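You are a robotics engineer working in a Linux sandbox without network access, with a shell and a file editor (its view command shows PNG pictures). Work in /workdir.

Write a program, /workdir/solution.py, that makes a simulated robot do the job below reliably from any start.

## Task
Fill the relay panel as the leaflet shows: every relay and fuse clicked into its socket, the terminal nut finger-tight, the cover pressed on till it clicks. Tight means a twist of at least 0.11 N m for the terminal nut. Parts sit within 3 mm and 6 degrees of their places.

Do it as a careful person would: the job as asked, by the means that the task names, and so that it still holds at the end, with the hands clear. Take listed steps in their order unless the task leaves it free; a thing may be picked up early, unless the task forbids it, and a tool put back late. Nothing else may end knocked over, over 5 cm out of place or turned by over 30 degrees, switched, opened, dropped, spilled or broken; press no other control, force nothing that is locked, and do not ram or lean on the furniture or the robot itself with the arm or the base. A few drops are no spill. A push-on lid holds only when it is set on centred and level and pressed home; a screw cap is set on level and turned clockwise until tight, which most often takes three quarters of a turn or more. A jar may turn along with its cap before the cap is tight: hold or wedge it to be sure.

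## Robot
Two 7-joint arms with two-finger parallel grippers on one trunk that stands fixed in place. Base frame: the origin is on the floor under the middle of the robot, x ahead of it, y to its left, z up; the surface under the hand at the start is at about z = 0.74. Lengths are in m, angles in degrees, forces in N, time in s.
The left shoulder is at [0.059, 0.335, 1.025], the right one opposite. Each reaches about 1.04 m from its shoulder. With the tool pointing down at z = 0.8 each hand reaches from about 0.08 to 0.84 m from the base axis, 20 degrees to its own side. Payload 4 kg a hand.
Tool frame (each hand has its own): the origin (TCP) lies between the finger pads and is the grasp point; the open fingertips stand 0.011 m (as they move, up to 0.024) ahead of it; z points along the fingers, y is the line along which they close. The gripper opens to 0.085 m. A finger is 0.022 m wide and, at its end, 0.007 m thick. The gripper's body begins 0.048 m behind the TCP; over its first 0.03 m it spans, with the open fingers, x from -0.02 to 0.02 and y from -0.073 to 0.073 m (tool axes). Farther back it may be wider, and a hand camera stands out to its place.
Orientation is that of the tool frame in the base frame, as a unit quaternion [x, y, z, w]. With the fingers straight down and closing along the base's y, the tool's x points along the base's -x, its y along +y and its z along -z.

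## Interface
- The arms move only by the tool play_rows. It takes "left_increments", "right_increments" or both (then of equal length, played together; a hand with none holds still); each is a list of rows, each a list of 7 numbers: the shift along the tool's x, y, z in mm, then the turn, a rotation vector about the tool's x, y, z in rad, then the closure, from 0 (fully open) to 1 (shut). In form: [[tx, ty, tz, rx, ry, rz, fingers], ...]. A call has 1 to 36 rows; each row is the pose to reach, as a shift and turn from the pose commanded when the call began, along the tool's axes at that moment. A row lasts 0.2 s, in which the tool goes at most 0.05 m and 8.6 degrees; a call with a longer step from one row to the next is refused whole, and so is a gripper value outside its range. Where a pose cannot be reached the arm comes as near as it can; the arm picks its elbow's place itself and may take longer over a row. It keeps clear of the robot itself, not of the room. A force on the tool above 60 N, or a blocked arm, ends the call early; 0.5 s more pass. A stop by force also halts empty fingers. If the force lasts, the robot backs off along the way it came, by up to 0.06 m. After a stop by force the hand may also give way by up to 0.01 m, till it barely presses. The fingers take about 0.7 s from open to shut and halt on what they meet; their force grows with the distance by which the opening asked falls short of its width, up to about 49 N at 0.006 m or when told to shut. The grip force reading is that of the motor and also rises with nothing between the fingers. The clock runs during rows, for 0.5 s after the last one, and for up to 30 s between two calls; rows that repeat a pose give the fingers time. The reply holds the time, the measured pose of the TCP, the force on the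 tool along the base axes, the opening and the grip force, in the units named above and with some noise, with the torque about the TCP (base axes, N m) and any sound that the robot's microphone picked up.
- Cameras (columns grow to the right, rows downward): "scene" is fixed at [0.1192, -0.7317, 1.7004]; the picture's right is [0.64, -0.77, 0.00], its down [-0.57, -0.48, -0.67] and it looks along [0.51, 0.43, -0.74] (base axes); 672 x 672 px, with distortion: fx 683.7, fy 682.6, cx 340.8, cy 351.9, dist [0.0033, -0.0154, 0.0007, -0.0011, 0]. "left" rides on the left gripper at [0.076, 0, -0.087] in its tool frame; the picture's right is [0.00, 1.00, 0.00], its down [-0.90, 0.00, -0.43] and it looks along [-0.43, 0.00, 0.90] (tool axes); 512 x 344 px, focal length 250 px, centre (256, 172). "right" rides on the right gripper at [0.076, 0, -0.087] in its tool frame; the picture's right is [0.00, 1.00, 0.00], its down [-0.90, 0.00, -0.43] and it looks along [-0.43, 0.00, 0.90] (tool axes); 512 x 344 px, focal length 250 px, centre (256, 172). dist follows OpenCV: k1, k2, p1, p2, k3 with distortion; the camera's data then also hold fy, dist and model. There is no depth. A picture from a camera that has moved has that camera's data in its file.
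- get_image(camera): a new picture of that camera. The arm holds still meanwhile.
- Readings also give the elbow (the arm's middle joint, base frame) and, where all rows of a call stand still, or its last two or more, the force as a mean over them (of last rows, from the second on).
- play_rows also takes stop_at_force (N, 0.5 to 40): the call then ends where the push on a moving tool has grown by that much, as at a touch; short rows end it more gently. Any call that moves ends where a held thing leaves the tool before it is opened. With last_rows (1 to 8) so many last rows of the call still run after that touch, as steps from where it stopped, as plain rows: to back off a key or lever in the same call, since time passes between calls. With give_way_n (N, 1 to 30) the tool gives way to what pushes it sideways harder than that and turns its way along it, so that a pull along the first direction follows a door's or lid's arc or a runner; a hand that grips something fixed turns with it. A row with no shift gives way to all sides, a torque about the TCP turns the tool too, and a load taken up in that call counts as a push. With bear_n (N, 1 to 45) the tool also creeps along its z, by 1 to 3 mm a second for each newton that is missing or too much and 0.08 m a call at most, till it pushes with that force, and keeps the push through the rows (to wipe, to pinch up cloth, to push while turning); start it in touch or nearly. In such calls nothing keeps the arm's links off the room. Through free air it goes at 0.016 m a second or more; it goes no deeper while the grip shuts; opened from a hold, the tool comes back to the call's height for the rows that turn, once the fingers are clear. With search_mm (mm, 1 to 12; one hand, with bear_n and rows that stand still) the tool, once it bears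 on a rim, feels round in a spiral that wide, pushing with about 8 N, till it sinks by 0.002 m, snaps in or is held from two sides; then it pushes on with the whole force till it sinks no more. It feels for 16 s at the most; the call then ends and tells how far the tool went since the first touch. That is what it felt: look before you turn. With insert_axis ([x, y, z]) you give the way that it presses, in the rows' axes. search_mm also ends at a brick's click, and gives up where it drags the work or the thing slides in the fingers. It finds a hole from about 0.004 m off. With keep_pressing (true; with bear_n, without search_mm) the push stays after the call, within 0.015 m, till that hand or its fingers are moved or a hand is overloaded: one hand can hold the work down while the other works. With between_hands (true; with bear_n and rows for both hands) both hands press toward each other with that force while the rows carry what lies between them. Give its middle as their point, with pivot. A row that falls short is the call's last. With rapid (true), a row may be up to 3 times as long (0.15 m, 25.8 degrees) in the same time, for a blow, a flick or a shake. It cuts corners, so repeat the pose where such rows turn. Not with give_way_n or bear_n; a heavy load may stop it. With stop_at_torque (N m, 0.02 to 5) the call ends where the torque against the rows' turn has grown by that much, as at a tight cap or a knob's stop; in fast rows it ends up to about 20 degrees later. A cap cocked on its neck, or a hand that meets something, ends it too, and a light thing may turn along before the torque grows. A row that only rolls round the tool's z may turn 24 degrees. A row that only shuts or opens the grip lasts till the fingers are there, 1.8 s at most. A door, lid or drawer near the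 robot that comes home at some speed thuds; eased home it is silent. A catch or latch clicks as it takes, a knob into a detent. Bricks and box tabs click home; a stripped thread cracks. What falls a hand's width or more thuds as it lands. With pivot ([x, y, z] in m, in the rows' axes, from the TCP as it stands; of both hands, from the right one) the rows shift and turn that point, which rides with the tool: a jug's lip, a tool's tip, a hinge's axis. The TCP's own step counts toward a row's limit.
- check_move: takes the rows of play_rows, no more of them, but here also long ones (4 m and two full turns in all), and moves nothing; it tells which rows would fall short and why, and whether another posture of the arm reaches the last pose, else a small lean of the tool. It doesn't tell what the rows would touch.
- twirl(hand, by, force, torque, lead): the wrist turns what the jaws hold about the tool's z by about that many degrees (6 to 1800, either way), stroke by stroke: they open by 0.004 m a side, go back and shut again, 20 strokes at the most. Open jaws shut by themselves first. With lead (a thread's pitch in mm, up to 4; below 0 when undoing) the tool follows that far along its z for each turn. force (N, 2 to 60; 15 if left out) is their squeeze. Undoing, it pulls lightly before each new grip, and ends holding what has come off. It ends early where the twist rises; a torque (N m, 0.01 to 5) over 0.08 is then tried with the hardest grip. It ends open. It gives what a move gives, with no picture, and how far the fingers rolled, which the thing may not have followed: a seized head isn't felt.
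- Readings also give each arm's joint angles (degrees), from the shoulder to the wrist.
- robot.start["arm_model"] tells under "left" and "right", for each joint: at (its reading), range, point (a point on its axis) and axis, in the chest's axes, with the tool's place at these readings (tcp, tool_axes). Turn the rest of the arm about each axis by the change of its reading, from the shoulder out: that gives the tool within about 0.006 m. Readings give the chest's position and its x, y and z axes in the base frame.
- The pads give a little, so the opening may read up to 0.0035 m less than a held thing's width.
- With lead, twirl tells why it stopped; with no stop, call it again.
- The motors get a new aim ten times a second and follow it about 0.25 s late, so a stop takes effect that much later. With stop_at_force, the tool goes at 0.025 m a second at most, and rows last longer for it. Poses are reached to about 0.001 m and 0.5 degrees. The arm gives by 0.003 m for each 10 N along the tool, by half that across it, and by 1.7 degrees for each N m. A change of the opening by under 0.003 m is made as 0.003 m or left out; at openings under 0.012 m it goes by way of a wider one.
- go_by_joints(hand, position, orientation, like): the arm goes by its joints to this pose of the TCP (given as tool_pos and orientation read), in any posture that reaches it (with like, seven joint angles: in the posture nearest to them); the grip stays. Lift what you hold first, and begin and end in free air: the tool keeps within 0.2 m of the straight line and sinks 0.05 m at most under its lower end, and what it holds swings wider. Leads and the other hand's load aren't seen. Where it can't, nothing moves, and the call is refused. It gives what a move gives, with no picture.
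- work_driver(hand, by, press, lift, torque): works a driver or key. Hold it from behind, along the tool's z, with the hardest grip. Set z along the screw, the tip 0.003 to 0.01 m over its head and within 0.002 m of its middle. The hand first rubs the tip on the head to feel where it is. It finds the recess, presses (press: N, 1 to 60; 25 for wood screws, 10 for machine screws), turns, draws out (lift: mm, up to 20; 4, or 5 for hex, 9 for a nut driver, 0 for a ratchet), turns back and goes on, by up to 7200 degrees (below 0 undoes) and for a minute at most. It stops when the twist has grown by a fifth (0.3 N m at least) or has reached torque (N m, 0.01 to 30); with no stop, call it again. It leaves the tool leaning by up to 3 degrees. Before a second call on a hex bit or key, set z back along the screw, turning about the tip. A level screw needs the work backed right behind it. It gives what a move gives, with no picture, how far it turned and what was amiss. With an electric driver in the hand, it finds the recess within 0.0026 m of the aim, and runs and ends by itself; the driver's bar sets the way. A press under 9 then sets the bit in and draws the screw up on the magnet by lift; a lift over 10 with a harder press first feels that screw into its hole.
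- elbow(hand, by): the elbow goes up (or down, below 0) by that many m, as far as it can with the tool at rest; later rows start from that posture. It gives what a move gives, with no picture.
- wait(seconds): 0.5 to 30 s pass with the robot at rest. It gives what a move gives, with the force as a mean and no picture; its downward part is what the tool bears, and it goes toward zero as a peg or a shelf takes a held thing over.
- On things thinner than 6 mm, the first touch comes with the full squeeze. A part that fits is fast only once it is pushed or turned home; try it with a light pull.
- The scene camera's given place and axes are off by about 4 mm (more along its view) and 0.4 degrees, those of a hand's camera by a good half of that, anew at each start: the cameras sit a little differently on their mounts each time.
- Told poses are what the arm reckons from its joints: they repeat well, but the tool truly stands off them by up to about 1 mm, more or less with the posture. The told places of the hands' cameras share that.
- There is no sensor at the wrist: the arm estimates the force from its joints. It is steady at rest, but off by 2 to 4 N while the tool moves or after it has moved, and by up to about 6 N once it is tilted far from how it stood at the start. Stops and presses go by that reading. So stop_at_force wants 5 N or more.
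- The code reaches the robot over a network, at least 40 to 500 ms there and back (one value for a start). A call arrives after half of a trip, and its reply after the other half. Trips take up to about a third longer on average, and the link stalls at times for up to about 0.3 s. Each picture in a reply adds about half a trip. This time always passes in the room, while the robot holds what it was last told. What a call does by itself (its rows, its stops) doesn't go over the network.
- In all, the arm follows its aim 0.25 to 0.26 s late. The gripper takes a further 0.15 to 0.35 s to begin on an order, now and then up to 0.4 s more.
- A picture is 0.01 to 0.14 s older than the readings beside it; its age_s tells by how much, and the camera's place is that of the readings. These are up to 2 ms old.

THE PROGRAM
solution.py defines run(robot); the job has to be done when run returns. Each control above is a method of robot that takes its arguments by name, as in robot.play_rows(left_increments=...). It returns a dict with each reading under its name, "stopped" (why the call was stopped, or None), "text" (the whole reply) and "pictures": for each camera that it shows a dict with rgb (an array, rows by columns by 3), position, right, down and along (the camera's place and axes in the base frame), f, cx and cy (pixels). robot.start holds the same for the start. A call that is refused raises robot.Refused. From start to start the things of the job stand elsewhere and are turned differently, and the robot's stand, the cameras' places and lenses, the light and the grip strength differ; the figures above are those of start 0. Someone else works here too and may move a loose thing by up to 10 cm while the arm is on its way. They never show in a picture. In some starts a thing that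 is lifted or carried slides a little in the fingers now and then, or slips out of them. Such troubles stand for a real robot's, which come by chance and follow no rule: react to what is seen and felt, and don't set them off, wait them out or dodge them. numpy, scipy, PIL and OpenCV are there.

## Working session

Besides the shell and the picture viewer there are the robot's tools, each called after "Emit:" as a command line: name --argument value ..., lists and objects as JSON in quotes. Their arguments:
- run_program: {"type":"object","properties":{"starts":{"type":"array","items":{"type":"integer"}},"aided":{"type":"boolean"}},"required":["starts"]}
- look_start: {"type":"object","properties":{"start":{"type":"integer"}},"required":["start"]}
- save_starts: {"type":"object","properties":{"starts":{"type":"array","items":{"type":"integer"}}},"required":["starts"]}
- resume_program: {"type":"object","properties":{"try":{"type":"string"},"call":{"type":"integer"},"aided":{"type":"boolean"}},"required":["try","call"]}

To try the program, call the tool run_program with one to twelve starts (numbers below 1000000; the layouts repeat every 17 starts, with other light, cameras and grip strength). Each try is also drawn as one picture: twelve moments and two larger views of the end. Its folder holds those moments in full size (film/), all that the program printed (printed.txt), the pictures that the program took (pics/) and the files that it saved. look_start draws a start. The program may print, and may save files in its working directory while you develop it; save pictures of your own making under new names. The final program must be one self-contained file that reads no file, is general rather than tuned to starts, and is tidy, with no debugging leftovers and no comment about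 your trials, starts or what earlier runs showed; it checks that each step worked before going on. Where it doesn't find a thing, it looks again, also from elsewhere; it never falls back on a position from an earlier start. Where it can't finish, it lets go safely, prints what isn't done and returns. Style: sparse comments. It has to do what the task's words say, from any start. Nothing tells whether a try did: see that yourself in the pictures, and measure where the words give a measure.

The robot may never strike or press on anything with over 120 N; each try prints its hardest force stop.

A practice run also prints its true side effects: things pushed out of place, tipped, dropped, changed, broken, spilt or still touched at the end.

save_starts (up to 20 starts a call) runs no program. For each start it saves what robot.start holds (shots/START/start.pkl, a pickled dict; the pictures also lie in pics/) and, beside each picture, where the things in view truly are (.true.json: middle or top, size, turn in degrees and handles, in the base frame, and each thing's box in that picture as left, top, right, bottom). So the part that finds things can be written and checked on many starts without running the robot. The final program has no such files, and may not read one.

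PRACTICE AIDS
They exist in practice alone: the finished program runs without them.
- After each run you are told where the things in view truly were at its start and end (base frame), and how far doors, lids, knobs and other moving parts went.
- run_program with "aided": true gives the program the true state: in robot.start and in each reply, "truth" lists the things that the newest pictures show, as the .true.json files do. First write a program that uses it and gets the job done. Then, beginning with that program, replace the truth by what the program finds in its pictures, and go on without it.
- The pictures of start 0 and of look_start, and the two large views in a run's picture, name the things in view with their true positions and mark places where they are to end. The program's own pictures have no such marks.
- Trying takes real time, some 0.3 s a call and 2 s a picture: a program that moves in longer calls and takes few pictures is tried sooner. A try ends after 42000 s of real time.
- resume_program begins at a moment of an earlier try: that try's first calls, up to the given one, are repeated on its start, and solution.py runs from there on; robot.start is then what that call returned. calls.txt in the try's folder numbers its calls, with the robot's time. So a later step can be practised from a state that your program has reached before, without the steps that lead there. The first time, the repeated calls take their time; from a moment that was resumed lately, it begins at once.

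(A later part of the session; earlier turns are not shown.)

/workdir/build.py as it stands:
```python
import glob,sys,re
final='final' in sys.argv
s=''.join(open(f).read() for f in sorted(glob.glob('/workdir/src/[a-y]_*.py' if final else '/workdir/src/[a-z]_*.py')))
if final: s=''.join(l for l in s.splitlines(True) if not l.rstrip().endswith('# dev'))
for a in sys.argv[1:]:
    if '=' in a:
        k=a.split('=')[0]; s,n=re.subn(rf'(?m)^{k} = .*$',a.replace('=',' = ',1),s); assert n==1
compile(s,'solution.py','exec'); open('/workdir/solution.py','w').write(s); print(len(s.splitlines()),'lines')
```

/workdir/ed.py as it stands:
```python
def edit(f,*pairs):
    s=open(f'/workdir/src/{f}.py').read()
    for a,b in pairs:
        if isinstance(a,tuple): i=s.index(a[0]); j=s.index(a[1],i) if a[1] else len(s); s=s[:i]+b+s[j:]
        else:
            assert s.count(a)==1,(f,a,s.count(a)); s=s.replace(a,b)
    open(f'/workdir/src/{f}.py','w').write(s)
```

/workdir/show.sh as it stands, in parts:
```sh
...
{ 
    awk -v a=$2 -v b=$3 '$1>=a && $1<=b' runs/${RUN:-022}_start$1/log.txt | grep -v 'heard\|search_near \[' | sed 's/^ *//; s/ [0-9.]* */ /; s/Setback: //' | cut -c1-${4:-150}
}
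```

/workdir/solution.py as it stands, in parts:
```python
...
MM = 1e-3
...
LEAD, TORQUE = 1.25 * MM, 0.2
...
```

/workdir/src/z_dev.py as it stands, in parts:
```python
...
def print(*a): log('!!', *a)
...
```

```bash
cd /workdir; for d in runs/030_start*; do echo "--- $d"; awk '/screw_on/{f=1} f' $d/log.txt | grep -E 'aside|depth=|press_top|!!|END' | sed 's/^ *//; s/ [0-9.]* */ /' | cut -c1-210; done; OMP_NUM_THREADS=1 python t.py 030; for s in 106 133; do grep -B7 -A6 'passed its limit' runs/030_start$s/log.txt | cut -c1-170; done
```

```text
--- runs/030_start106
829 note aside=[-0.1698 -2.8804]
928 note height=0.0088 depth=0.0078
935 press_top -> blue fuse -0.9
940 press_top -> orange fuse -0.6
965 !! All parts are in, the nut is tight and the cover is on.
967 END [ 0.6188 -0.209 ] [([0.592, -0.322, 0.794], 28.0, 0)] tilts [2, 0, 0, 2, 0, 0, 0, 0, 0, 0, 1, 0, 0, 0, 0]
--- runs/030_start107
741 note aside=[-0.6136 -2.2661]
838 note height=0.009 depth=0.0077
847 press_top -> blue fuse -0.8
852 press_top -> orange fuse -0.8
878 !! All parts are in, the nut is tight and the cover is on.
880 END [ 0.6197 -0.0094] [([0.592, -0.122, 0.794], -134.0, 0)] tilts [0, 0, 0, 1, 0, 0, 0, 0, 0, 0, 0, 0, 0, 0, 0]
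--- runs/030_start115
841 note aside=[-0.3009 -2.239 ]
940 note height=0.0081 depth=0.0078
947 press_top -> blue fuse -1.3
952 press_top -> orange fuse -1.1
977 !! All parts are in, the nut is tight and the cover is on.
979 END [ 0.6698 -0.109 ] [([0.642, -0.222, 0.794], 135.0, 0)] tilts [0, 0, 0, 1, 0, 0, 0, 0, 0, 0, 0, 0, 0, 0, 0]
--- runs/030_start132
871 note aside=[ 0.3017 -1.0147]
968 note height=0.0078 depth=0.0077
975 press_top -> blue fuse -1.4
980 press_top -> orange fuse -1.3
1005 !! All parts are in, the nut is tight and the cover is on.
1007 END [ 0.6695 -0.1087] [([0.642, -0.222, 0.794], -179.0, 0)] tilts [1, 0, 1, 0, 0, 0, 0, 1, 0, 0, 0, 0, 0, 0, 0]
--- runs/030_start133
849 note aside=[-0.3994 -1.8086]
946 note height=0.0076 depth=0.0077
955 press_top -> blue fuse -0.9
960 press_top -> orange fuse -1.1
985 !! All parts are in, the nut is tight and the cover is on.
987 END [ 0.6199 -0.1605] [([0.592, -0.272, 0.794], -179.0, 0)] tilts [1, 1, 0, 0, 2, 0, 0, 0, 0, 0, 0, 0, 0, 0, 0]
--- runs/030_start14
750 note aside=[ 0.2064 -1.6541]
847 note height=0.0077 depth=0.0077
856 press_top -> blue fuse -0.6
861 press_top -> orange fuse -0.5
886 !! All parts are in, the nut is tight and the cover is on.
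888 END [ 0.6202 -0.1601] [([0.592, -0.272, 0.794], 136.0, 0)] tilts [0, 0, 0, 0, 1, 0, 0, 0, 0, 0, 0, 0, 0, 0, 0]
--- runs/030_start151
999 note aside=[ 0.7612 -2.0209]
1098 note height=0.0104 depth=0.0078
1215 !! Setback: the nut did not run down its thread.
1230 note aside=[ 0.4521 -1.8503]
1329 note height=0.0076 depth=0.0078
1336 press_top -> blue fuse -0.7
1344 press_top -> orange fuse -1.1
1370 !! All parts are in, the nut is tight and the cover is on.
1372 END [ 0.6703 -0.0094] [([0.642, -0.122, 0.794], 90.0, 0)] tilts [0, 0, 1, 0, 0, 0, 0, 0, 0, 0, 0, 0, 0, 0, 0]
--- runs/030_start2
835 note aside=[-0.516  -1.8608]
932 note height=0.0079 depth=0.0077
939 press_top -> blue fuse -0.9
944 press_top -> orange fuse -1.1
969 !! All parts are in, the nut is tight and the cover is on.
971 END [ 0.6196 -0.1094] [([0.592, -0.222, 0.794], 44.0, 0)] tilts [1, 0, 0, 1, 0, 0, 0, 0, 0, 0, 0, 0, 0, 0, 0]
--- runs/030_start344
1285 note aside=[-0.0885 -1.9505]
1384 note height=0.0071 depth=0.0078
1391 press_top -> blue fuse -1.6
1396 press_top -> orange fuse -1.6
1421 !! All parts are in, the nut is tight and the cover is on.
1423 END [ 0.6197 -0.2092] [([0.592, -0.322, 0.794], 90.0, 0)] tilts [1, 0, 0, 0, 0, 0, 0, 0, 0, 0, 0, 0, 0, 0, 0]
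--- runs/030_start5005
770 note aside=[ 0.8047 -2.3553]
869 note height=0.0082 depth=0.0078
876 press_top -> blue fuse -0.9
881 press_top -> orange fuse -0.8
906 !! All parts are in, the nut is tight and the cover is on.
908 END [ 0.6198 -0.11  ] [([0.592, -0.222, 0.794], -179.0, 0)] tilts [1, 1, 0, 0, 0, 0, 0, 0, 0, 0, 0, 0, 0, 0, 0]
030_start106 right 50 tilt [0, 0] y -1.3 max 0.6 x 1.1 clear mean 1.9 min 0.0 at 0 lean [-0.1 -0.1]
030_start107 right 49 tilt [0, 0] y -1.2 max 0.3 x 0.4 clear mean 2.0 min 0.3 at 0 lean [-0.  -0.2]
030_start115 right 50 tilt [0, 0] y -1.6 max 0.5 x 0.3 clear mean 2.2 min 0.1 at 0 lean [-0.  -0.2]
030_start132 right 49 tilt [0, 0] y -1.8 max -0.8 x -0.1 clear mean 2.5 min 1.2 at 31 lean [0.3 0.1]
030_start133 right 49 tilt [0, 0] y -1.3 max 0.0 x -0.1 clear mean 2.0 min 0.5 at 0 lean [-0.2 -0.4]
030_start14 right 49 tilt [0, 0] y -2.0 max -0.6 x 0.2 clear mean 2.7 min 1.1 at 0 lean [ 0.1 -0.1]
030_start151 right 157 tilt [0, 0] y -1.0 max 1.6 x -0.1 clear mean 1.7 min -1.1 at 0 lean [-0.6  0. ]
030_start2 right 49 tilt [0, 0] y -1.0 max 0.4 x 0.7 clear mean 1.7 min 0.3 at 0 lean [ 0.1 -0.2]
030_start344 right 50 tilt [0, 0] y -1.4 max 0.6 x -0.2 clear mean 2.0 min -0.0 at 0 lean [0.1 0.3]
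030_start5005 right 50 tilt [0, 0] y -1.3 max 0.8 x 0.1 clear mean 1.9 min -0.2 at 0 lean [-0.3 -0. ]
 495  967.8   close_on -> 8.7 F[-3.6 -2.3  4.2]
 499  970.3   measure_load -> blue fuse at [0.459 0.004 0.8  ] q0.44 tilt48 err [-0.5 -1.6  2.4] t50 in hand [ 1.  0. 19.] 0.4
 500  971.8  insert right
 505  982.2    note moved=3.9035 by=0
 505  982.2   line_up -> correction [ 0.2  0.1 -0. ]
 508  987.2   feel -> short 9.3 [ 1.  -0.6  9.2]
 509 1004.4   wiggle_in -> off [ 1.7 -0.6  5.3] F[-0.8  0.5  7.7]
 510 1008.4      . play_rows stopped in row 18 (right hand): the force on the tool passed its limit at 60 N (the readings are from after th heard: snap
 510 1008.4   shove -> off [ 0.1 -1.  -5.6] F[-2.5 -0.7  3.3]
 513 1012.2 fit ==== green fuse
 513 1012.2  plan -> green fuse at [0.839 0.118 0.743] q0.48 tilt84 err [-0.4 -0.7 -0.8] t87 left move c7.9 w29 o45 lean24
 513 1012.2  pick green fuse
 521 1025.7   plan -> green fuse at [0.839 0.119 0.743] q0.66 tilt86 err [-0.3  0.  -1.2] t87 left move c7.9 w29 o45 lean16
 525 1033.9   close_on -> 29.3 F[-0.1  1.4  1.2]
 771 1800.1   close_on -> 9.2 F[-1.3 -0.1  0.1]
 775 1803.7   measure_load -> red fuse at [0.46  0.002 0.804] q0.50 tilt60 err [-0.2 -1.9  0.8] t59 in hand [-0.   0.  18.2] 0.0
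 776 1807.2  insert right
 781 1818.9    note moved=3.6351 by=0
 781 1818.9   line_up -> correction [-0.2 -0.  -0. ]
 784 1825.9   feel -> short 8.0 [-0.3  0.5  7.9]
 785 1843.6   wiggle_in -> off [0.8 0.7 3.9] F[0.5 3.6 8.4]
 786 1847.6      . play_rows stopped in row 15 (right hand): the force on the tool passed its limit at 60 N (the readings are from after th heard: snap
 786 1847.6   shove -> off [-0.3 -0.5 -5. ] F[0.4 1.4 0.3]
 789 1852.1 fit ==== orange fuse
 789 1852.1  plan -> orange fuse at [0.618 0.174 0.752] q0.67 tilt90 err [-0.5 -0.2 -0.3] t87 left pass c3.0 w29 o35 lean4
 789 1852.1  pick orange fuse
 797 1866.4   plan -> orange fuse at [0.618 0.174 0.753] q0.65 tilt83 err [-0.6 -0.1  0.6] t87 left pass c2.7 w29 o35 lean3
 801 1875.9   close_on -> 29.0 F[-1.5  0.7  0.7]
```

```bash
cd /workdir; cat > e2.py <<'E'
from ed import edit
edit('i_steps',('if tight < 2 or depth < height - 2.5 * MM:','if tight < 2 or depth < min(height, THREAD) - 2.5 * MM:'))
edit('e_things',('LEAD, TORQUE = 1.25 * MM, 0.2','LEAD, THREAD, TORQUE = 1.25 * MM, 8 * MM, 0.2'))
E
python e2.py; python build.py final; cp solution.py final_v2.py; diff final_v1.py final_v2.py; awk 'length>120' solution.py | wc -l; grep -nE 'dev|truth|open\(|pickle|note\(' solution.py | head; python -m pyflakes solution.py 2>&1 | head -5
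```

```text
2212 lines
750c750
< LEAD, TORQUE = 1.25 * MM, 0.2
---
> LEAD, THREAD, TORQUE = 1.25 * MM, 8 * MM, 0.2
1774a1775,1779
>     def may_brush(self, point, reach):
>         """Notes the seated parts around a point where the fingers work, so that they are checked afterward."""
>         self.brushed += [part for part in self.bench.seated
>                          if part not in self.brushed and np.linalg.norm(part.at - point) < reach]
> 
1867,1868c1872
<             self.brushed += [other for other in bench.seated if other not in self.brushed
<                              and np.linalg.norm(other.at - part.at) < (0.05 if grip.pull is None else 0.07)]
---
>             self.may_brush(part.at, 0.05 if grip.pull is None else 0.07)
2067,2068c2071,2072
<         """Sets the nut on its stud and turns it tight, in eighths of a turn since fuses stand next to it."""
<         rig, part = self.rig, arm.load
---
>         """Sets the nut on its stud and turns it tight: in eighths of a turn and a little aside, to spare the fuses."""
>         rig, bench, part = self.rig, self.bench, arm.load
2073c2077,2079
<             start, arm.load = arm.aim.copy(), None
---
>             part, arm.load = replace(part, T=shift(z=height) @ T @ part.T), None
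>             start = shift(*(part.at - 2 * MM * bench.panel[:3, 1] - arm.aim[:3, 3])[:2]) @ arm.aim
>             self.may_brush(part.at, 0.05)
2079c2085,2086
<             depth, tight = 0.0, 0
---
>             rig.twirl(arm, 45)
>             depth, tight = LEAD / 8, 0
2083c2090
<             if tight < 2 or depth < height - 2.5 * MM:
---
>             if tight < 2 or depth < min(height, THREAD) - 2.5 * MM:
2086c2093
<                 self.close_on(arm, replace(part, T=arm.T @ part.T))
---
>                 self.close_on(arm, part)
2089c2096
<             self.bench.seated.append(replace(part, T=self.bench.panel @ place))
---
>             bench.seated.append(replace(part, T=bench.panel @ place))
0
1654:    def develop(self, arm, shot):
1662:        view = self.develop(arm, self.rig.shoot(arm))
1688:            views += [self.develop(arm, shot) for shot in shots]
python3.13: No module named pyflakes
```

Emit:
run_program --starts '[200,201,202,203,204,205,206,207,208,209,210,219]'

```text
start 200: the program ran to its end; ended at 2037 s after 839 calls; force stops 0; side effects: none; picture: runs/031_start200/film.png
truly, at the start (base frame, m): grey panel relay middle [0.667, 0.274, 0.762], turned -127.0 degrees; black panel relay middle [0.499, -0.016, 0.754], turned 6.0 degrees; purple panel relay middle [0.67, 0.388, 0.754], turned -180.0 degrees; black panel relay middle [0.558, 0.109, 0.758], turned -173.0 degrees; grey panel relay middle [0.462, 0.037, 0.754], turned -101.0 degrees; green thirty amp fuse middle [0.521, -0.19, 0.744], turned -89.0 degrees; blue sixty amp fuse middle [0.538, 0.372, 0.744], turned 164.0 degrees; yellow twenty amp fuse middle [0.384, 0.117, 0.744], turned 84.0 degrees; red fifty amp fuse middle [0.87, 0.227,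 0.744], turned 57.0 degrees; orange forty amp fuse middle [0.482, 0.134, 0.744], turned 127.0 degrees; red fifty amp fuse middle [0.763, 0.164, 0.744], turned 90.0 degrees; yellow twenty amp fuse middle [0.553, 0.05, 0.744], turned -129.0 degrees; orange forty amp fuse middle [0.774, 0.087, 0.744], turned -107.0 degrees; green thirty amp fuse middle [0.55, 0.254, 0.744], turned -42.0 degrees; blue sixty amp fuse middle [0.699, 0.22, 0.761], turned 0.0 degrees; terminal nut middle [0.44, -0.159, 0.749], turned 135.0 degrees
truly, at the end (base frame, m): grey panel relay middle [0.716, -0.188, 0.79], turned 90.0 degrees; black panel relay middle [0.716, -0.05, 0.79], turned 90.0 degrees; purple panel relay middle [0.716, -0.096, 0.79], turned 90.0 degrees; black panel relay middle [0.716, -0.142, 0.79], turned 90.0 degrees; grey panel relay middle [0.716, -0.004, 0.79], turned -90.0 degrees; green thirty amp fuse middle [0.662, -0.142, 0.788], turned 90.0 degrees; blue sixty amp fuse middle [0.662, -0.188, 0.788], turned 90.0 degrees; yellow twenty amp fuse middle [0.623, -0.096, 0.788], turned 90.0 degrees; red fifty amp fuse middle [0.623, -0.142, 0.788], turned 90.0 degrees; orange forty amp fuse middle [0.623, -0.188, 0.788], turned 90.0 degrees; red fifty amp fuse middle [0.662, -0.004, 0.788], turned 90.0 degrees; yellow twenty amp fuse middle [0.662, -0.05, 0.788], turned 90.0 degrees; orange forty amp fuse middle [0.662, -0.096, 0.788], turned 90.0 degrees; green thirty amp fuse middle [0.623, -0.004, 0.788], turned 90.0 degrees; blue sixty amp fuse middle [0.623, -0.05, 0.788], turned 90.0 degrees; terminal nut middle [0.642, -0.222, 0.794], turned 135.0 degrees
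All parts are in, the nut is tight and the cover is on.

start 201: the program ran to its end; ended at 2052 s after 874 calls; force stops 0; side effects: none; picture: runs/031_start201/film.png
truly, at the start (base frame, m): grey panel relay middle [0.768, 0.142, 0.754], turned 92.0 degrees; black panel relay middle [0.465, 0.294, 0.754], turned 100.0 degrees; purple panel relay middle [0.803, 0.206, 0.754], turned 109.0 degrees; black panel relay middle [0.688, 0.35, 0.754], turned -94.0 degrees; grey panel relay middle [0.738, -0.045, 0.754], turned -59.0 degrees; green thirty amp fuse middle [0.477, -0.106, 0.744], turned 90.0 degrees; blue sixty amp fuse middle [0.433, -0.178, 0.744], turned 105.0 degrees; yellow twenty amp fuse middle [0.33, 0.124, 0.744], turned 141.0 degrees; red fifty amp fuse middle [0.596, -0.006, 0.751], turned -172.0 degrees; orange forty amp fuse middle [0.482, -0.004, 0.744], turned -173.0 degrees; red fifty amp fuse middle [0.383, 0.012, 0.744], turned 62.0 degrees; yellow twenty amp fuse middle [0.443, 0.221, 0.744], turned 150.0 degrees; orange forty amp fuse middle [0.619, 0.174, 0.752], turned -74.0 degrees; green thirty amp fuse middle [0.448, 0.106, 0.744], turned -172.0 degrees; blue sixty amp fuse middle [0.605, 0.283, 0.749], turned -115.0 degrees; terminal nut middle [0.386, -0.13, 0.749], turned 159.0 degrees
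truly, at the end (base frame, m): grey panel relay middle [0.666, -0.054, 0.79], turned 90.0 degrees; black panel relay middle [0.666, -0.099, 0.79], turned 90.0 degrees; purple panel relay middle [0.666, -0.146, 0.791], turned 90.0 degrees; black panel relay middle [0.666, -0.192, 0.791], turned 90.0 degrees; grey panel relay middle [0.666, -0.238, 0.79], turned 90.0 degrees; green thirty amp fuse middle [0.573, -0.054, 0.788], turned 90.0 degrees; blue sixty amp fuse middle [0.612, -0.238, 0.788], turned 90.0 degrees; yellow twenty amp fuse middle [0.573, -0.146, 0.788], turned 90.0 degrees; red fifty amp fuse middle [0.573, -0.192, 0.788], turned 90.0 degrees; orange forty amp fuse middle [0.612, -0.146, 0.788], turned 90.0 degrees; red fifty amp fuse middle [0.612, -0.054, 0.788], turned 90.0 degrees; yellow twenty amp fuse middle [0.612, -0.1, 0.788], turned 90.0 degrees; orange forty amp fuse middle [0.573, -0.238, 0.788], turned 90.0 degrees; green thirty amp fuse middle [0.612, -0.192, 0.788], turned 90.0 degrees; blue sixty amp fuse middle [0.573, -0.1, 0.788], turned 90.0 degrees; terminal nut middle [0.592, -0.272, 0.794], turned -179.0 degrees
All parts are in, the nut is tight and the cover is on.

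start 202: the program ran to its end; ended at 2410 s after 1045 calls; force stops 0; side effects: none; picture: runs/031_start202/film.png
truly, at the start (base frame, m): grey panel relay middle [0.477, 0.393, 0.754], turned -23.0 degrees; black panel relay middle [0.695, 0.481, 0.754], turned -161.0 degrees; purple panel relay middle [0.498, 0.047, 0.754], turned 32.0 degrees; black panel relay middle [0.761, 0.248, 0.758], turned -18.0 degrees; grey panel relay middle [0.493, 0.3, 0.754], turned 174.0 degrees; green thirty amp fuse middle [0.556, 0.267, 0.747], turned 39.0 degrees; blue sixty amp fuse middle [0.437, 0.155, 0.744], turned 111.0 degrees; yellow twenty amp fuse middle [0.818, 0.413, 0.744], turned 57.0 degrees; red fifty amp fuse middle [0.672, 0.359, 0.752], turned -8.0 degrees; orange forty amp fuse middle [0.586, 0.36, 0.765], turned -112.0 degrees; red fifty amp fuse middle [0.562, -0.109, 0.744], turned -102.0 degrees; yellow twenty amp fuse middle [0.698, 0.156, 0.748], turned -67.0 degrees; orange forty amp fuse middle [0.748, 0.147, 0.752], turned 7.0 degrees; green thirty amp fuse middle [0.761, 0.17, 0.744], turned -21.0 degrees; blue sixty amp fuse middle [0.571, 0.175, 0.75], turned -43.0 degrees; relay panel cover middle [0.552, -0.337, 0.778], turned -109.0 degrees
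truly, at the end (base frame, m): grey panel relay middle [0.716, -0.088, 0.79], turned 90.0 degrees; black panel relay middle [0.716, 0.051, 0.79], turned 90.0 degrees; purple panel relay middle [0.716, 0.004, 0.79], turned 90.0 degrees; black panel relay middle [0.716, -0.042, 0.79], turned -90.0 degrees; grey panel relay middle [0.716, 0.096, 0.791], turned -90.0 degrees; green thirty amp fuse middle [0.662, -0.042, 0.788], turned 90.0 degrees; blue sixty amp fuse middle [0.623, 0.05, 0.788], turned 90.0 degrees; yellow twenty amp fuse middle [0.662, 0.05, 0.788], turned 90.0 degrees; red fifty amp fuse middle [0.623, -0.042, 0.788], turned 90.0 degrees; orange forty amp fuse middle [0.662, 0.004, 0.788], turned 90.0 degrees; red fifty amp fuse middle [0.662, 0.096, 0.788], turned 90.0 degrees; yellow twenty amp fuse middle [0.623, 0.004, 0.788], turned 90.0 degrees; orange forty amp fuse middle [0.623, -0.088, 0.788], turned -90.0 degrees; green thirty amp fuse middle [0.623, 0.096, 0.788], turned 90.0 degrees; blue sixty amp fuse middle [0.662, -0.088, 0.788], turned 90.0 degrees; terminal nut middle [0.642, -0.122, 0.794], turned 148.0 degrees
Setback: the green fuse is not where it was seen.
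Setback: the green fuse is not where it was seen.
Setback: no green fuse is to be seen.
All parts are in, the nut is tight and the cover is on.

start 203: the program ran to its end; ended at 2415 s after 1033 calls; force stops 0; side effects: none; picture: runs/031_start203/film.png
truly, at the start (base frame, m): grey panel relay middle [0.531, 0.098, 0.754], turned -173.0 degrees; black panel relay middle [0.618, 0.185, 0.767], turned 14.0 degrees; purple panel relay middle [0.404, 0.076, 0.754], turned 104.0 degrees; black panel relay middle [0.442, -0.067, 0.754], turned 179.0 degrees; grey panel relay middle [0.452, -0.011, 0.754], turned -75.0 degrees; green thirty amp fuse middle [0.563, -0.017, 0.747], turned -30.0 degrees; blue sixty amp fuse middle [0.485, -0.119, 0.744], turned -43.0 degrees; yellow twenty amp fuse middle [0.773, 0.179, 0.744], turned 96.0 degrees; red fifty amp fuse middle [0.744, 0.261, 0.752], turned -88.0 degrees; orange forty amp fuse middle [0.484, 0.154, 0.744], turned -81.0 degrees; red fifty amp fuse middle [0.376, 0.152, 0.744], turned 134.0 degrees; yellow twenty amp fuse middle [0.658, 0.071, 0.748], turned 158.0 degrees; orange forty amp fuse middle [0.805, 0.091, 0.744], turned -123.0 degrees; green thirty amp fuse middle [0.657, 0.043, 0.751], turned -95.0 degrees; blue sixty amp fuse middle [0.401, 0.274, 0.744], turned 150.0 degrees; terminal nut middle [0.595, -0.29, 0.749], turned -49.0 degrees
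truly, at the end (base frame, m): grey panel relay middle [0.716, -0.004, 0.79], turned 90.0 degrees; black panel relay middle [0.716, -0.142, 0.79], turned 90.0 degrees; purple panel relay middle [0.716, -0.096, 0.79], turned 90.0 degrees; black panel relay middle [0.716, -0.049, 0.79], turned 90.0 degrees; grey panel relay middle [0.716, -0.188, 0.79], turned 90.0 degrees; green thirty amp fuse middle [0.623, -0.004, 0.788], turned 90.0 degrees; blue sixty amp fuse middle [0.662, -0.188, 0.788], turned 90.0 degrees; yellow twenty amp fuse middle [0.662, -0.05, 0.788], turned 90.0 degrees; red fifty amp fuse middle [0.623, -0.142, 0.788], turned -90.0 degrees; orange forty amp fuse middle [0.662, -0.096, 0.788], turned 90.0 degrees; red fifty amp fuse middle [0.662, -0.004, 0.788], turned 90.0 degrees; yellow twenty amp fuse middle [0.623, -0.096, 0.788], turned 90.0 degrees; orange forty amp fuse middle [0.623, -0.188, 0.788], turned 90.0 degrees; green thirty amp fuse middle [0.662, -0.142, 0.788], turned 90.0 degrees; blue sixty amp fuse middle [0.623, -0.049, 0.788], turned 90.0 degrees; terminal nut middle [0.642, -0.222, 0.794], turned -45.0 degrees
Setback: the red fuse slipped out of the left hand.
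Setback: the left arm finds no clear way.
Setback: the left arm finds no clear way.
Setback: the left arm finds no clear way.
Setback: the left arm finds no clear way.
Setback: the left arm finds no clear way.
Setback: the left arm finds no clear way.
Setback: the left arm finds no clear way.
Setback: the left arm finds no clear way.
Setback: the left arm finds no clear way.
Setback: the left arm finds no clear way.
Setback: the left arm finds no clear way.
Setback: the left arm finds no clear way.
Setback: the left arm finds no clear way.
Setback: the left arm finds no clear way.
All parts are in, the nut is tight and the cover is on.

start 204: the program ran to its end; ended at 2257 s after 1057 calls; force stops 0; side effects: none; picture: runs/031_start204/film.png
truly, at the start (base frame, m): grey panel relay middle [0.786, 0.255, 0.754], turned -151.0 degrees; black panel relay middle [0.662, -0.042, 0.757], turned -90.0 degrees; purple panel relay middle [0.441, -0.132, 0.754], turned -14.0 degrees; black panel relay middle [0.735, -0.028, 0.754], turned 83.0 degrees; grey panel relay middle [0.496, -0.269, 0.754], turned 67.0 degrees; green thirty amp fuse middle [0.599, 0.232, 0.75], turned 144.0 degrees; blue sixty amp fuse middle [0.412, 0.003, 0.744], turned -109.0 degrees; yellow twenty amp fuse middle [0.337, 0.069, 0.744], turned 70.0 degrees; red fifty amp fuse middle [0.744, 0.116, 0.744], turned -66.0 degrees; orange forty amp fuse middle [0.6, 0.291, 0.744], turned -126.0 degrees; red fifty amp fuse middle [0.511, 0.034, 0.748], turned 38.0 degrees; yellow twenty amp fuse middle [0.742, 0.043, 0.744], turned -41.0 degrees; orange forty amp fuse middle [0.507, 0.256, 0.744], turned -105.0 degrees; green thirty amp fuse middle [0.46, -0.04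, 0.744], turned -160.0 degrees; blue sixty amp fuse middle [0.442, 0.134, 0.744], turned 96.0 degrees; terminal nut middle [0.439, -0.379, 0.749], turned 174.0 degrees
truly, at the end (base frame, m): grey panel relay middle [0.666, -0.104, 0.79], turned 90.0 degrees; black panel relay middle [0.666, -0.242, 0.791], turned 90.0 degrees; purple panel relay middle [0.666, -0.196, 0.79], turned 90.0 degrees; black panel relay middle [0.666, -0.15, 0.79], turned 90.0 degrees; grey panel relay middle [0.666, -0.288, 0.79], turned 90.0 degrees; green thirty amp fuse middle [0.573, -0.104, 0.788], turned 90.0 degrees; blue sixty amp fuse middle [0.612, -0.288, 0.788], turned 90.0 degrees; yellow twenty amp fuse middle [0.612, -0.15, 0.788], turned 90.0 degrees; red fifty amp fuse middle [0.612, -0.104, 0.788], turned 90.0 degrees; orange forty amp fuse middle [0.612, -0.196, 0.788], turned 90.0 degrees; red fifty amp fuse middle [0.573, -0.242, 0.788], turned 90.0 degrees; yellow twenty amp fuse middle [0.573, -0.196, 0.788], turned 90.0 degrees; orange forty amp fuse middle [0.573, -0.288, 0.788], turned 90.0 degrees; green thirty amp fuse middle [0.612, -0.242, 0.788], turned 90.0 degrees; blue sixty amp fuse middle [0.573, -0.15, 0.788], turned 90.0 degrees; terminal nut middle [0.592, -0.322, 0.794], turned 179.0 degrees
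Setback: the grey relay slipped out of the left hand.
Setback: the grey relay did not go into its socket.
Setback: the grey relay cannot be handed over as it is held.
Setback: the grey relay slipped out of the right hand.
Setback: the red fuse slipped out of the left hand.
Setback: the green fuse slipped out of the left hand.
Setback: the fingers did not get the red fuse (opening 0 mm).
Setback: the red fuse has slid in the fingers.
All parts are in, the nut is tight and the cover is on.

start 205: the program ran to its end; ended at 2104 s after 936 calls; force stops 0; side effects: none; picture: runs/031_start205/film.png
truly, at the start (base frame, m): grey panel relay middle [0.759, 0.406, 0.754], turned -154.0 degrees; black panel relay middle [0.676, 0.57, 0.754], turned -76.0 degrees; purple panel relay middle [0.747, 0.531, 0.754], turned 173.0 degrees; black panel relay middle [0.431, 0.477, 0.754], turned 156.0 degrees; grey panel relay middle [0.721, 0.063, 0.756], turned -97.0 degrees; green thirty amp fuse middle [0.423, 0.066, 0.744], turned 111.0 degrees; blue sixty amp fuse middle [0.578, 0.216, 0.749], turned -48.0 degrees; yellow twenty amp fuse middle [0.503, 0.301, 0.744], turned -66.0 degrees; red fifty amp fuse middle [0.415, 0.197, 0.744], turned -134.0 degrees; orange forty amp fuse middle [0.662, 0.504, 0.744], turned 116.0 degrees; red fifty amp fuse middle [0.383, 0.379, 0.744], turned 72.0 degrees; yellow twenty amp fuse middle [0.73, 0.204, 0.744], turned 104.0 degrees; orange forty amp fuse middle [0.397, 0.137, 0.744], turned 131.0 degrees; green thirty amp fuse middle [0.573, 0.268, 0.765], turned -31.0 degrees; blue sixty amp fuse middle [0.729, 0.15, 0.744], turned 39.0 degrees; terminal nut middle [0.462, -0.128, 0.749], turned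 -159.0 degrees
truly, at the end (base frame, m): grey panel relay middle [0.666, -0.038, 0.79], turned -90.0 degrees; black panel relay middle [0.666, 0.008, 0.79], turned 90.0 degrees; purple panel relay middle [0.666, 0.054, 0.79], turned 90.0 degrees; black panel relay middle [0.666, 0.1, 0.79], turned 90.0 degrees; grey panel relay middle [0.666, 0.146, 0.79], turned -90.0 degrees; green thirty amp fuse middle [0.612, 0.008, 0.788], turned 90.0 degrees; blue sixty amp fuse middle [0.612, -0.038, 0.788], turned -90.0 degrees; yellow twenty amp fuse middle [0.612, 0.1, 0.788], turned 90.0 degrees; red fifty amp fuse middle [0.612, 0.146, 0.788], turned 90.0 degrees; orange forty amp fuse middle [0.573, -0.038, 0.788], turned -90.0 degrees; red fifty amp fuse middle [0.573, 0.008, 0.788], turned -90.0 degrees; yellow twenty amp fuse middle [0.573, 0.055, 0.788], turned -90.0 degrees; orange forty amp fuse middle [0.612, 0.054, 0.788], turned 90.0 degrees; green thirty amp fuse middle [0.573, 0.146, 0.788], turned -90.0 degrees; blue sixty amp fuse middle [0.573, 0.1, 0.788], turned -90.0 degrees; terminal nut middle [0.592, -0.072, 0.794], turned -135.0 degrees
Setback: the fingers did not get the yellow fuse (opening 0 mm).
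Setback: the yellow fuse has slid in the fingers.
Setback: the green fuse is not where it was seen.
All parts are in, the nut is tight and the cover is on.

start 206: the program ran to its end; ended at 2074 s after 956 calls; force stops 0; side effects: none; picture: runs/031_start206/film.png
truly, at the start (base frame, m): grey panel relay middle [0.375, 0.297, 0.754], turned -75.0 degrees; black panel relay middle [0.507, 0.12, 0.757], turned 178.0 degrees; purple panel relay middle [0.807, 0.237, 0.754], turned -14.0 degrees; black panel relay middle [0.389, 0.037, 0.754], turned 143.0 degrees; grey panel relay middle [0.476, 0.027, 0.754], turned -117.0 degrees; green thirty amp fuse middle [0.705, 0.242, 0.751], turned 38.0 degrees; blue sixty amp fuse middle [0.766, 0.175, 0.744], turned 119.0 degrees; yellow twenty amp fuse middle [0.438, 0.279, 0.744], turned -41.0 degrees; red fifty amp fuse middle [0.403, -0.123, 0.744], turned 36.0 degrees; orange forty amp fuse middle [0.472, -0.11, 0.744], turned 53.0 degrees; red fifty amp fuse middle [0.421, 0.373, 0.744], turned 97.0 degrees; yellow twenty amp fuse middle [0.605, 0.353, 0.744], turned 4.0 degrees; orange forty amp fuse middle [0.759, 0.083, 0.744], turned -120.0 degrees; green thirty amp fuse middle [0.37, 0.142, 0.744], turned 56.0 degrees; blue sixty amp fuse middle [0.763, -0.06, 0.744], turned 53.0 degrees; terminal nut middle [0.451, -0.423, 0.749], turned 17.0 degrees
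truly, at the end (base frame, m): grey panel relay middle [0.666, -0.188, 0.79], turned 90.0 degrees; black panel relay middle [0.666, -0.142, 0.79], turned 90.0 degrees; purple panel relay middle [0.666, -0.095, 0.79], turned 90.0 degrees; black panel relay middle [0.666, -0.049, 0.791], turned 90.0 degrees; grey panel relay middle [0.666, -0.004, 0.79], turned 90.0 degrees; green thirty amp fuse middle [0.573, -0.004, 0.788], turned -90.0 degrees; blue sixty amp fuse middle [0.612, -0.188, 0.788], turned 90.0 degrees; yellow twenty amp fuse middle [0.612, -0.05, 0.788], turned 90.0 degrees; red fifty amp fuse middle [0.573, -0.142, 0.788], turned 90.0 degrees; orange forty amp fuse middle [0.612, -0.097, 0.788], turned 90.0 degrees; red fifty amp fuse middle [0.612, -0.003, 0.788], turned -90.0 degrees; yellow twenty amp fuse middle [0.573, -0.096, 0.788], turned -90.0 degrees; orange forty amp fuse middle [0.573, -0.188, 0.788], turned 90.0 degrees; green thirty amp fuse middle [0.612, -0.142, 0.788], turned 90.0 degrees; blue sixty amp fuse middle [0.573, -0.05, 0.788], turned 90.0 degrees; relay panel cover middle [0.62, -0.11, 0.801], turned -90.0 degrees
Setback: the red fuse slipped out of the left hand.
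Setback: the yellow fuse slipped out of the left hand.
Setback: the yellow fuse slipped out of the right hand.
All parts are in, the nut is tight and the cover is on.

start 207: the program ran to its end; ended at 2658 s after 1085 calls; force stops 0; side effects: none; picture: runs/031_start207/film.png
truly, at the start (base frame, m): grey panel relay middle [0.623, 0.182, 0.762], turned 178.0 degrees; black panel relay middle [0.623, 0.008, 0.758], turned -102.0 degrees; purple panel relay middle [0.747, -0.127, 0.754], turned -79.0 degrees; black panel relay middle [0.571, 0.006, 0.758], turned 84.0 degrees; grey panel relay middle [0.442, -0.05, 0.754], turned -119.0 degrees; green thirty amp fuse middle [0.513, 0.038, 0.749], turned -136.0 degrees; blue sixty amp fuse middle [0.772, 0.34, 0.744], turned -44.0 degrees; yellow twenty amp fuse middle [0.7, 0.055, 0.749], turned -113.0 degrees; red fifty amp fuse middle [0.55, 0.217, 0.763], turned 1.0 degrees; orange forty amp fuse middle [0.511, -0.091, 0.744], turned -79.0 degrees; red fifty amp fuse middle [0.38, 0.025, 0.744], turned 127.0 degrees; yellow twenty amp fuse middle [0.6, 0.382, 0.744], turned 87.0 degrees; orange forty amp fuse middle [0.414, 0.184, 0.744], turned -178.0 degrees; green thirty amp fuse middle [0.46, 0.089, 0.744], turned 71.0 degrees; blue sixty amp fuse middle [0.494, 0.188, 0.744], turned -132.0 degrees; terminal nut middle [0.468, -0.243, 0.749], turned 80.0 degrees
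truly, at the end (base frame, m): grey panel relay middle [0.666, -0.238, 0.79], turned 90.0 degrees; black panel relay middle [0.666, -0.099, 0.79], turned -90.0 degrees; purple panel relay middle [0.666, -0.146, 0.79], turned 90.0 degrees; black panel relay middle [0.666, -0.192, 0.79], turned 90.0 degrees; grey panel relay middle [0.666, -0.054, 0.79], turned 90.0 degrees; green thirty amp fuse middle [0.573, -0.054, 0.788], turned -90.0 degrees; blue sixty amp fuse middle [0.573, -0.1, 0.788], turned 90.0 degrees; yellow twenty amp fuse middle [0.573, -0.146, 0.788], turned 90.0 degrees; red fifty amp fuse middle [0.573, -0.192, 0.788], turned 90.0 degrees; orange forty amp fuse middle [0.573, -0.238, 0.788], turned 90.0 degrees; red fifty amp fuse middle [0.612, -0.054, 0.788], turned 90.0 degrees; yellow twenty amp fuse middle [0.612, -0.099, 0.788], turned 90.0 degrees; orange forty amp fuse middle [0.612, -0.146, 0.788], turned 90.0 degrees; green thirty amp fuse middle [0.612, -0.192, 0.788], turned 90.0 degrees; blue sixty amp fuse middle [0.612, -0.238, 0.788], turned 90.0 degrees; terminal nut middle [0.592, -0.272, 0.794], turned 91.0 degrees
Setback: the black relay is not where it was seen.
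Setback: no black relay is to be seen.
Setback: the fingers did not get the red fuse (opening 0 mm).
Setback: the yellow fuse has slid in the fingers.
All parts are in, the nut is tight and the cover is on.

start 208: the program ran to its end; ended at 2059 s after 950 calls; force stops 0; side effects: none; picture: runs/031_start208/film.png
truly, at the start (base frame, m): grey panel relay middle [0.737, -0.126, 0.754], turned -22.0 degrees; black panel relay middle [0.661, 0.242, 0.754], turned -162.0 degrees; purple panel relay middle [0.722, 0.152, 0.759], turned -26.0 degrees; black panel relay middle [0.678, 0.298, 0.754], turned -169.0 degrees; grey panel relay middle [0.444, 0.098, 0.754], turned 136.0 degrees; green thirty amp fuse middle [0.839, 0.119, 0.744], turned -74.0 degrees; blue sixty amp fuse middle [0.732, 0.009, 0.744], turned 117.0 degrees; yellow twenty amp fuse middle [0.731, -0.065, 0.744], turned 119.0 degrees; red fifty amp fuse middle [0.506, -0.152, 0.744], turned 99.0 degrees; orange forty amp fuse middle [0.343, -0.08, 0.744], turned -98.0 degrees; red fifty amp fuse middle [0.727, -0.218, 0.744], turned 177.0 degrees; yellow twenty amp fuse middle [0.397, 0.262, 0.744], turned 46.0 degrees; orange forty amp fuse middle [0.499, -0.058, 0.744], turned 41.0 degrees; green thirty amp fuse middle [0.473, 0.018, 0.744], turned 134.0 degrees; blue sixty amp fuse middle [0.875, 0.057, 0.744], turned -40.0 degrees; terminal nut middle [0.462, -0.164, 0.749], turned 46.0 degrees
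truly, at the end (base frame, m): grey panel relay middle [0.666, -0.288, 0.79], turned 90.0 degrees; black panel relay middle [0.666, -0.149, 0.791], turned 90.0 degrees; purple panel relay middle [0.666, -0.195, 0.791], turned -90.0 degrees; black panel relay middle [0.666, -0.241, 0.791], turned 90.0 degrees; grey panel relay middle [0.666, -0.103, 0.79], turned 90.0 degrees; green thirty amp fuse middle [0.573, -0.104, 0.788], turned 90.0 degrees; blue sixty amp fuse middle [0.612, -0.287, 0.788], turned 90.0 degrees; yellow twenty amp fuse middle [0.573, -0.196, 0.788], turned 90.0 degrees; red fifty amp fuse middle [0.612, -0.104, 0.788], turned -90.0 degrees; orange forty amp fuse middle [0.612, -0.195, 0.788], turned 90.0 degrees; red fifty amp fuse middle [0.573, -0.242, 0.788], turned 90.0 degrees; yellow twenty amp fuse middle [0.612, -0.149, 0.788], turned 90.0 degrees; orange forty amp fuse middle [0.573, -0.288, 0.788], turned 90.0 degrees; green thirty amp fuse middle [0.612, -0.241, 0.788], turned 90.0 degrees; blue sixty amp fuse middle [0.573, -0.15, 0.788], turned 90.0 degrees; terminal nut middle [0.592, -0.322, 0.794], turned 45.0 degrees
Setback: the yellow fuse has slid in the fingers.
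All parts are in, the nut is tight and the cover is on.

start 209: the program ran to its end; ended at 2237 s after 901 calls; force stops 0; side effects: none; picture: runs/031_start209/film.png
truly, at the start (base frame, m): grey panel relay middle [0.501, 0.176, 0.754], turned -164.0 degrees; black panel relay middle [0.506, 0.303, 0.754], turned 77.0 degrees; purple panel relay middle [0.371, 0.042, 0.754], turned 77.0 degrees; black panel relay middle [0.745, 0.132, 0.754], turned -88.0 degrees; grey panel relay middle [0.388, 0.327, 0.754], turned 145.0 degrees; green thirty amp fuse middle [0.451, 0.393, 0.744], turned 126.0 degrees; blue sixty amp fuse middle [0.417, 0.157, 0.744], turned 5.0 degrees; yellow twenty amp fuse middle [0.765, 0.19, 0.744], turned -84.0 degrees; red fifty amp fuse middle [0.35, 0.179, 0.744], turned -178.0 degrees; orange forty amp fuse middle [0.469, 0.069, 0.744], turned -173.0 degrees; red fifty amp fuse middle [0.588, 0.459, 0.744], turned 110.0 degrees; yellow twenty amp fuse middle [0.486, 0.469, 0.744], turned 69.0 degrees; orange forty amp fuse middle [0.752, 0.375, 0.744], turned 98.0 degrees; green thirty amp fuse middle [0.47, 0.13, 0.744], turned 91.0 degrees; blue sixty amp fuse middle [0.598, 0.17, 0.747], turned -5.0 degrees; terminal nut middle [0.456, -0.092, 0.749], turned -131.0 degrees
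truly, at the end (base frame, m): grey panel relay middle [0.666, -0.088, 0.79], turned 90.0 degrees; black panel relay middle [0.666, -0.042, 0.79], turned 90.0 degrees; purple panel relay middle [0.666, 0.004, 0.79], turned 90.0 degrees; black panel relay middle [0.666, 0.05, 0.79], turned 90.0 degrees; grey panel relay middle [0.666, 0.096, 0.79], turned 90.0 degrees; green thirty amp fuse middle [0.612, -0.042, 0.788], turned 90.0 degrees; blue sixty amp fuse middle [0.573, 0.05, 0.788], turned -90.0 degrees; yellow twenty amp fuse middle [0.612, 0.05, 0.788], turned -90.0 degrees; red fifty amp fuse middle [0.612, 0.097, 0.788], turned 90.0 degrees; orange forty amp fuse middle [0.612, 0.004, 0.788], turned 90.0 degrees; red fifty amp fuse middle [0.573, -0.041, 0.788], turned 90.0 degrees; yellow twenty amp fuse middle [0.573, 0.004, 0.788], turned 90.0 degrees; orange forty amp fuse middle [0.573, -0.088, 0.788], turned 90.0 degrees; green thirty amp fuse middle [0.573, 0.096, 0.788], turned -90.0 degrees; blue sixty amp fuse middle [0.612, -0.088, 0.788], turned 90.0 degrees; terminal nut middle [0.592, -0.122, 0.794], turned -180.0 degrees
Setback: the fingers did not get the grey relay (opening 0 mm).
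Setback: the fingers did not get the grey relay (opening 31 mm).
Setback: the yellow fuse has slid in the fingers.
Setback: the red fuse has slid in the fingers.
All parts are in, the nut is tight and the cover is on.

start 210: the program ran to its end; ended at 2047 s after 962 calls; force stops 0; side effects: none; picture: runs/031_start210/film.png
truly, at the start (base frame, m): grey panel relay middle [0.677, 0.334, 0.758], turned 89.0 degrees; black panel relay middle [0.626, 0.343, 0.754], turned -160.0 degrees; purple panel relay middle [0.473, 0.013, 0.754], turned 78.0 degrees; black panel relay middle [0.396, 0.167, 0.754], turned 122.0 degrees; grey panel relay middle [0.574, 0.062, 0.754], turned 85.0 degrees; green thirty amp fuse middle [0.826, 0.276, 0.744], turned -96.0 degrees; blue sixty amp fuse middle [0.705, 0.201, 0.749], turned -146.0 degrees; yellow twenty amp fuse middle [0.472, 0.185, 0.744], turned 49.0 degrees; red fifty amp fuse middle [0.761, 0.019, 0.744], turned -117.0 degrees; orange forty amp fuse middle [0.59, 0.356, 0.744], turned -113.0 degrees; red fifty amp fuse middle [0.753, -0.136, 0.744], turned 16.0 degrees; yellow twenty amp fuse middle [0.661, 0.409, 0.744], turned -28.0 degrees; orange forty amp fuse middle [0.645, 0.057, 0.744], turned -109.0 degrees; green thirty amp fuse middle [0.448, 0.238, 0.744], turned -87.0 degrees; blue sixty amp fuse middle [0.371, 0.026, 0.744], turned 67.0 degrees; terminal nut middle [0.512, -0.214, 0.749], turned 33.0 degrees
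truly, at the end (base frame, m): grey panel relay middle [0.666, -0.187, 0.79], turned 90.0 degrees; black panel relay middle [0.666, -0.141, 0.79], turned 90.0 degrees; purple panel relay middle [0.666, -0.095, 0.79], turned 90.0 degrees; black panel relay middle [0.666, -0.049, 0.79], turned 90.0 degrees; grey panel relay middle [0.666, -0.004, 0.79], turned 90.0 degrees; green thirty amp fuse middle [0.573, -0.004, 0.788], turned 90.0 degrees; blue sixty amp fuse middle [0.573, -0.049, 0.788], turned 90.0 degrees; yellow twenty amp fuse middle [0.573, -0.095, 0.788], turned 90.0 degrees; red fifty amp fuse middle [0.612, -0.004, 0.788], turned 90.0 degrees; orange forty amp fuse middle [0.612, -0.095, 0.788], turned 90.0 degrees; red fifty amp fuse middle [0.573, -0.141, 0.788], turned 90.0 degrees; yellow twenty amp fuse middle [0.612, -0.049, 0.788], turned 90.0 degrees; orange forty amp fuse middle [0.573, -0.187, 0.788], turned 90.0 degrees; green thirty amp fuse middle [0.612, -0.141, 0.788], turned 90.0 degrees; blue sixty amp fuse middle [0.612, -0.187, 0.788], turned 90.0 degrees; terminal nut middle [0.592, -0.222, 0.794], turned -44.0 degrees
Setback: the fingers did not get the grey relay (opening 30 mm).
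Setback: the fingers did not get the orange fuse (opening 23 mm).
All parts are in, the nut is tight and the cover is on.

start 219: the program ran to its end; ended at 3496 s after 1634 calls; force stops 0; side effects: none; picture: runs/031_start219/film.png
truly, at the start (base frame, m): grey panel relay middle [0.477, 0.393, 0.754], turned -23.0 degrees; black panel relay middle [0.695, 0.481, 0.754], turned -161.0 degrees; purple panel relay middle [0.498, 0.047, 0.754], turned 32.0 degrees; black panel relay middle [0.761, 0.248, 0.758], turned -18.0 degrees; grey panel relay middle [0.493, 0.3, 0.754], turned 174.0 degrees; green thirty amp fuse middle [0.556, 0.267, 0.747], turned 39.0 degrees; blue sixty amp fuse middle [0.437, 0.155, 0.744], turned 111.0 degrees; yellow twenty amp fuse middle [0.818, 0.413, 0.744], turned 57.0 degrees; red fifty amp fuse middle [0.672, 0.359, 0.752], turned -8.0 degrees; orange forty amp fuse middle [0.586, 0.36, 0.765], turned -112.0 degrees; red fifty amp fuse middle [0.562, -0.109, 0.744], turned -102.0 degrees; yellow twenty amp fuse middle [0.698, 0.156, 0.748], turned -67.0 degrees; orange forty amp fuse middle [0.748, 0.147, 0.752], turned 7.0 degrees; green thirty amp fuse middle [0.761, 0.17, 0.744], turned -21.0 degrees; blue sixty amp fuse middle [0.571, 0.175, 0.75], turned -43.0 degrees; terminal nut middle [0.718, -0.286, 0.749], turned -158.0 degrees
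truly, at the end (base frame, m): grey panel relay middle [0.716, -0.088, 0.791], turned 90.0 degrees; black panel relay middle [0.716, 0.05, 0.79], turned 90.0 degrees; purple panel relay middle [0.716, 0.004, 0.79], turned -90.0 degrees; black panel relay middle [0.716, -0.042, 0.79], turned 90.0 degrees; grey panel relay middle [0.716, 0.096, 0.79], turned -90.0 degrees; green thirty amp fuse middle [0.662, -0.042, 0.788], turned 90.0 degrees; blue sixty amp fuse middle [0.623, 0.05, 0.788], turned 90.0 degrees; yellow twenty amp fuse middle [0.662, 0.051, 0.788], turned -90.0 degrees; red fifty amp fuse middle [0.623, -0.042, 0.788], turned 90.0 degrees; orange forty amp fuse middle [0.662, 0.004, 0.788], turned 90.0 degrees; red fifty amp fuse middle [0.662, 0.096, 0.788], turned 90.0 degrees; yellow twenty amp fuse middle [0.623, 0.004, 0.788], turned 90.0 degrees; orange forty amp fuse middle [0.623, -0.088, 0.788], turned -90.0 degrees; green thirty amp fuse middle [0.623, 0.096, 0.788], turned 90.0 degrees; blue sixty amp fuse middle [0.662, -0.088, 0.788], turned 90.0 degrees; terminal nut middle [0.642, -0.122, 0.794], turned -136.0 degrees
Setback: the green fuse is not where it was seen.
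Setback: the green fuse is not where it was seen.
Setback: no green fuse is to be seen.
Setback: the fingers did not get the yellow fuse (opening 23 mm).
Setback: the fingers did not get the yellow fuse (opening 23 mm).
Setback: the green fuse is not where it was seen.
Setback: no green fuse is to be seen.
All parts are in, the nut is tight and the cover is on.
```

```bash
cd /workdir; ls runs/031_start203/film; python - <<'E'
import cv2,glob,numpy as np
print(cv2.imread('runs/031_start203/film.png').shape,[ (f.split('/')[-1],cv2.imread(f).shape) for f in sorted(glob.glob('runs/031_start203/film/*'))][-3:])
E
ls runs/031_start203/pics | wc -l; ls runs/031_start203/pics | head -5; head -3 runs/031_start203/calls.txt; cat runs/031_start203/printed.txt | head -3
```

```text
00_0s.png
01_60s.png
02_147s.png
03_237s.png
04_369s.png
05_575s.png
06_883s.png
07_1095s.png
08_1352s.png
09_1681s.png
10_2066s.png
11_2415s.png
(1000, 1280, 3) [('09_1681s.png', (400, 640, 3)), ('10_2066s.png', (400, 640, 3)), ('11_2415s.png', (400, 640, 3))]
468
000_left.json
000_left.png
000_right.json
000_right.png
000_scene.json
1 3.9 s go_by_joints
2 6.4 s go_by_joints
3 6.6 s get_image
Setback: the red fuse slipped out of the left hand.
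Setback: the left arm finds no clear way.
Setback: the left arm finds no clear way.
```

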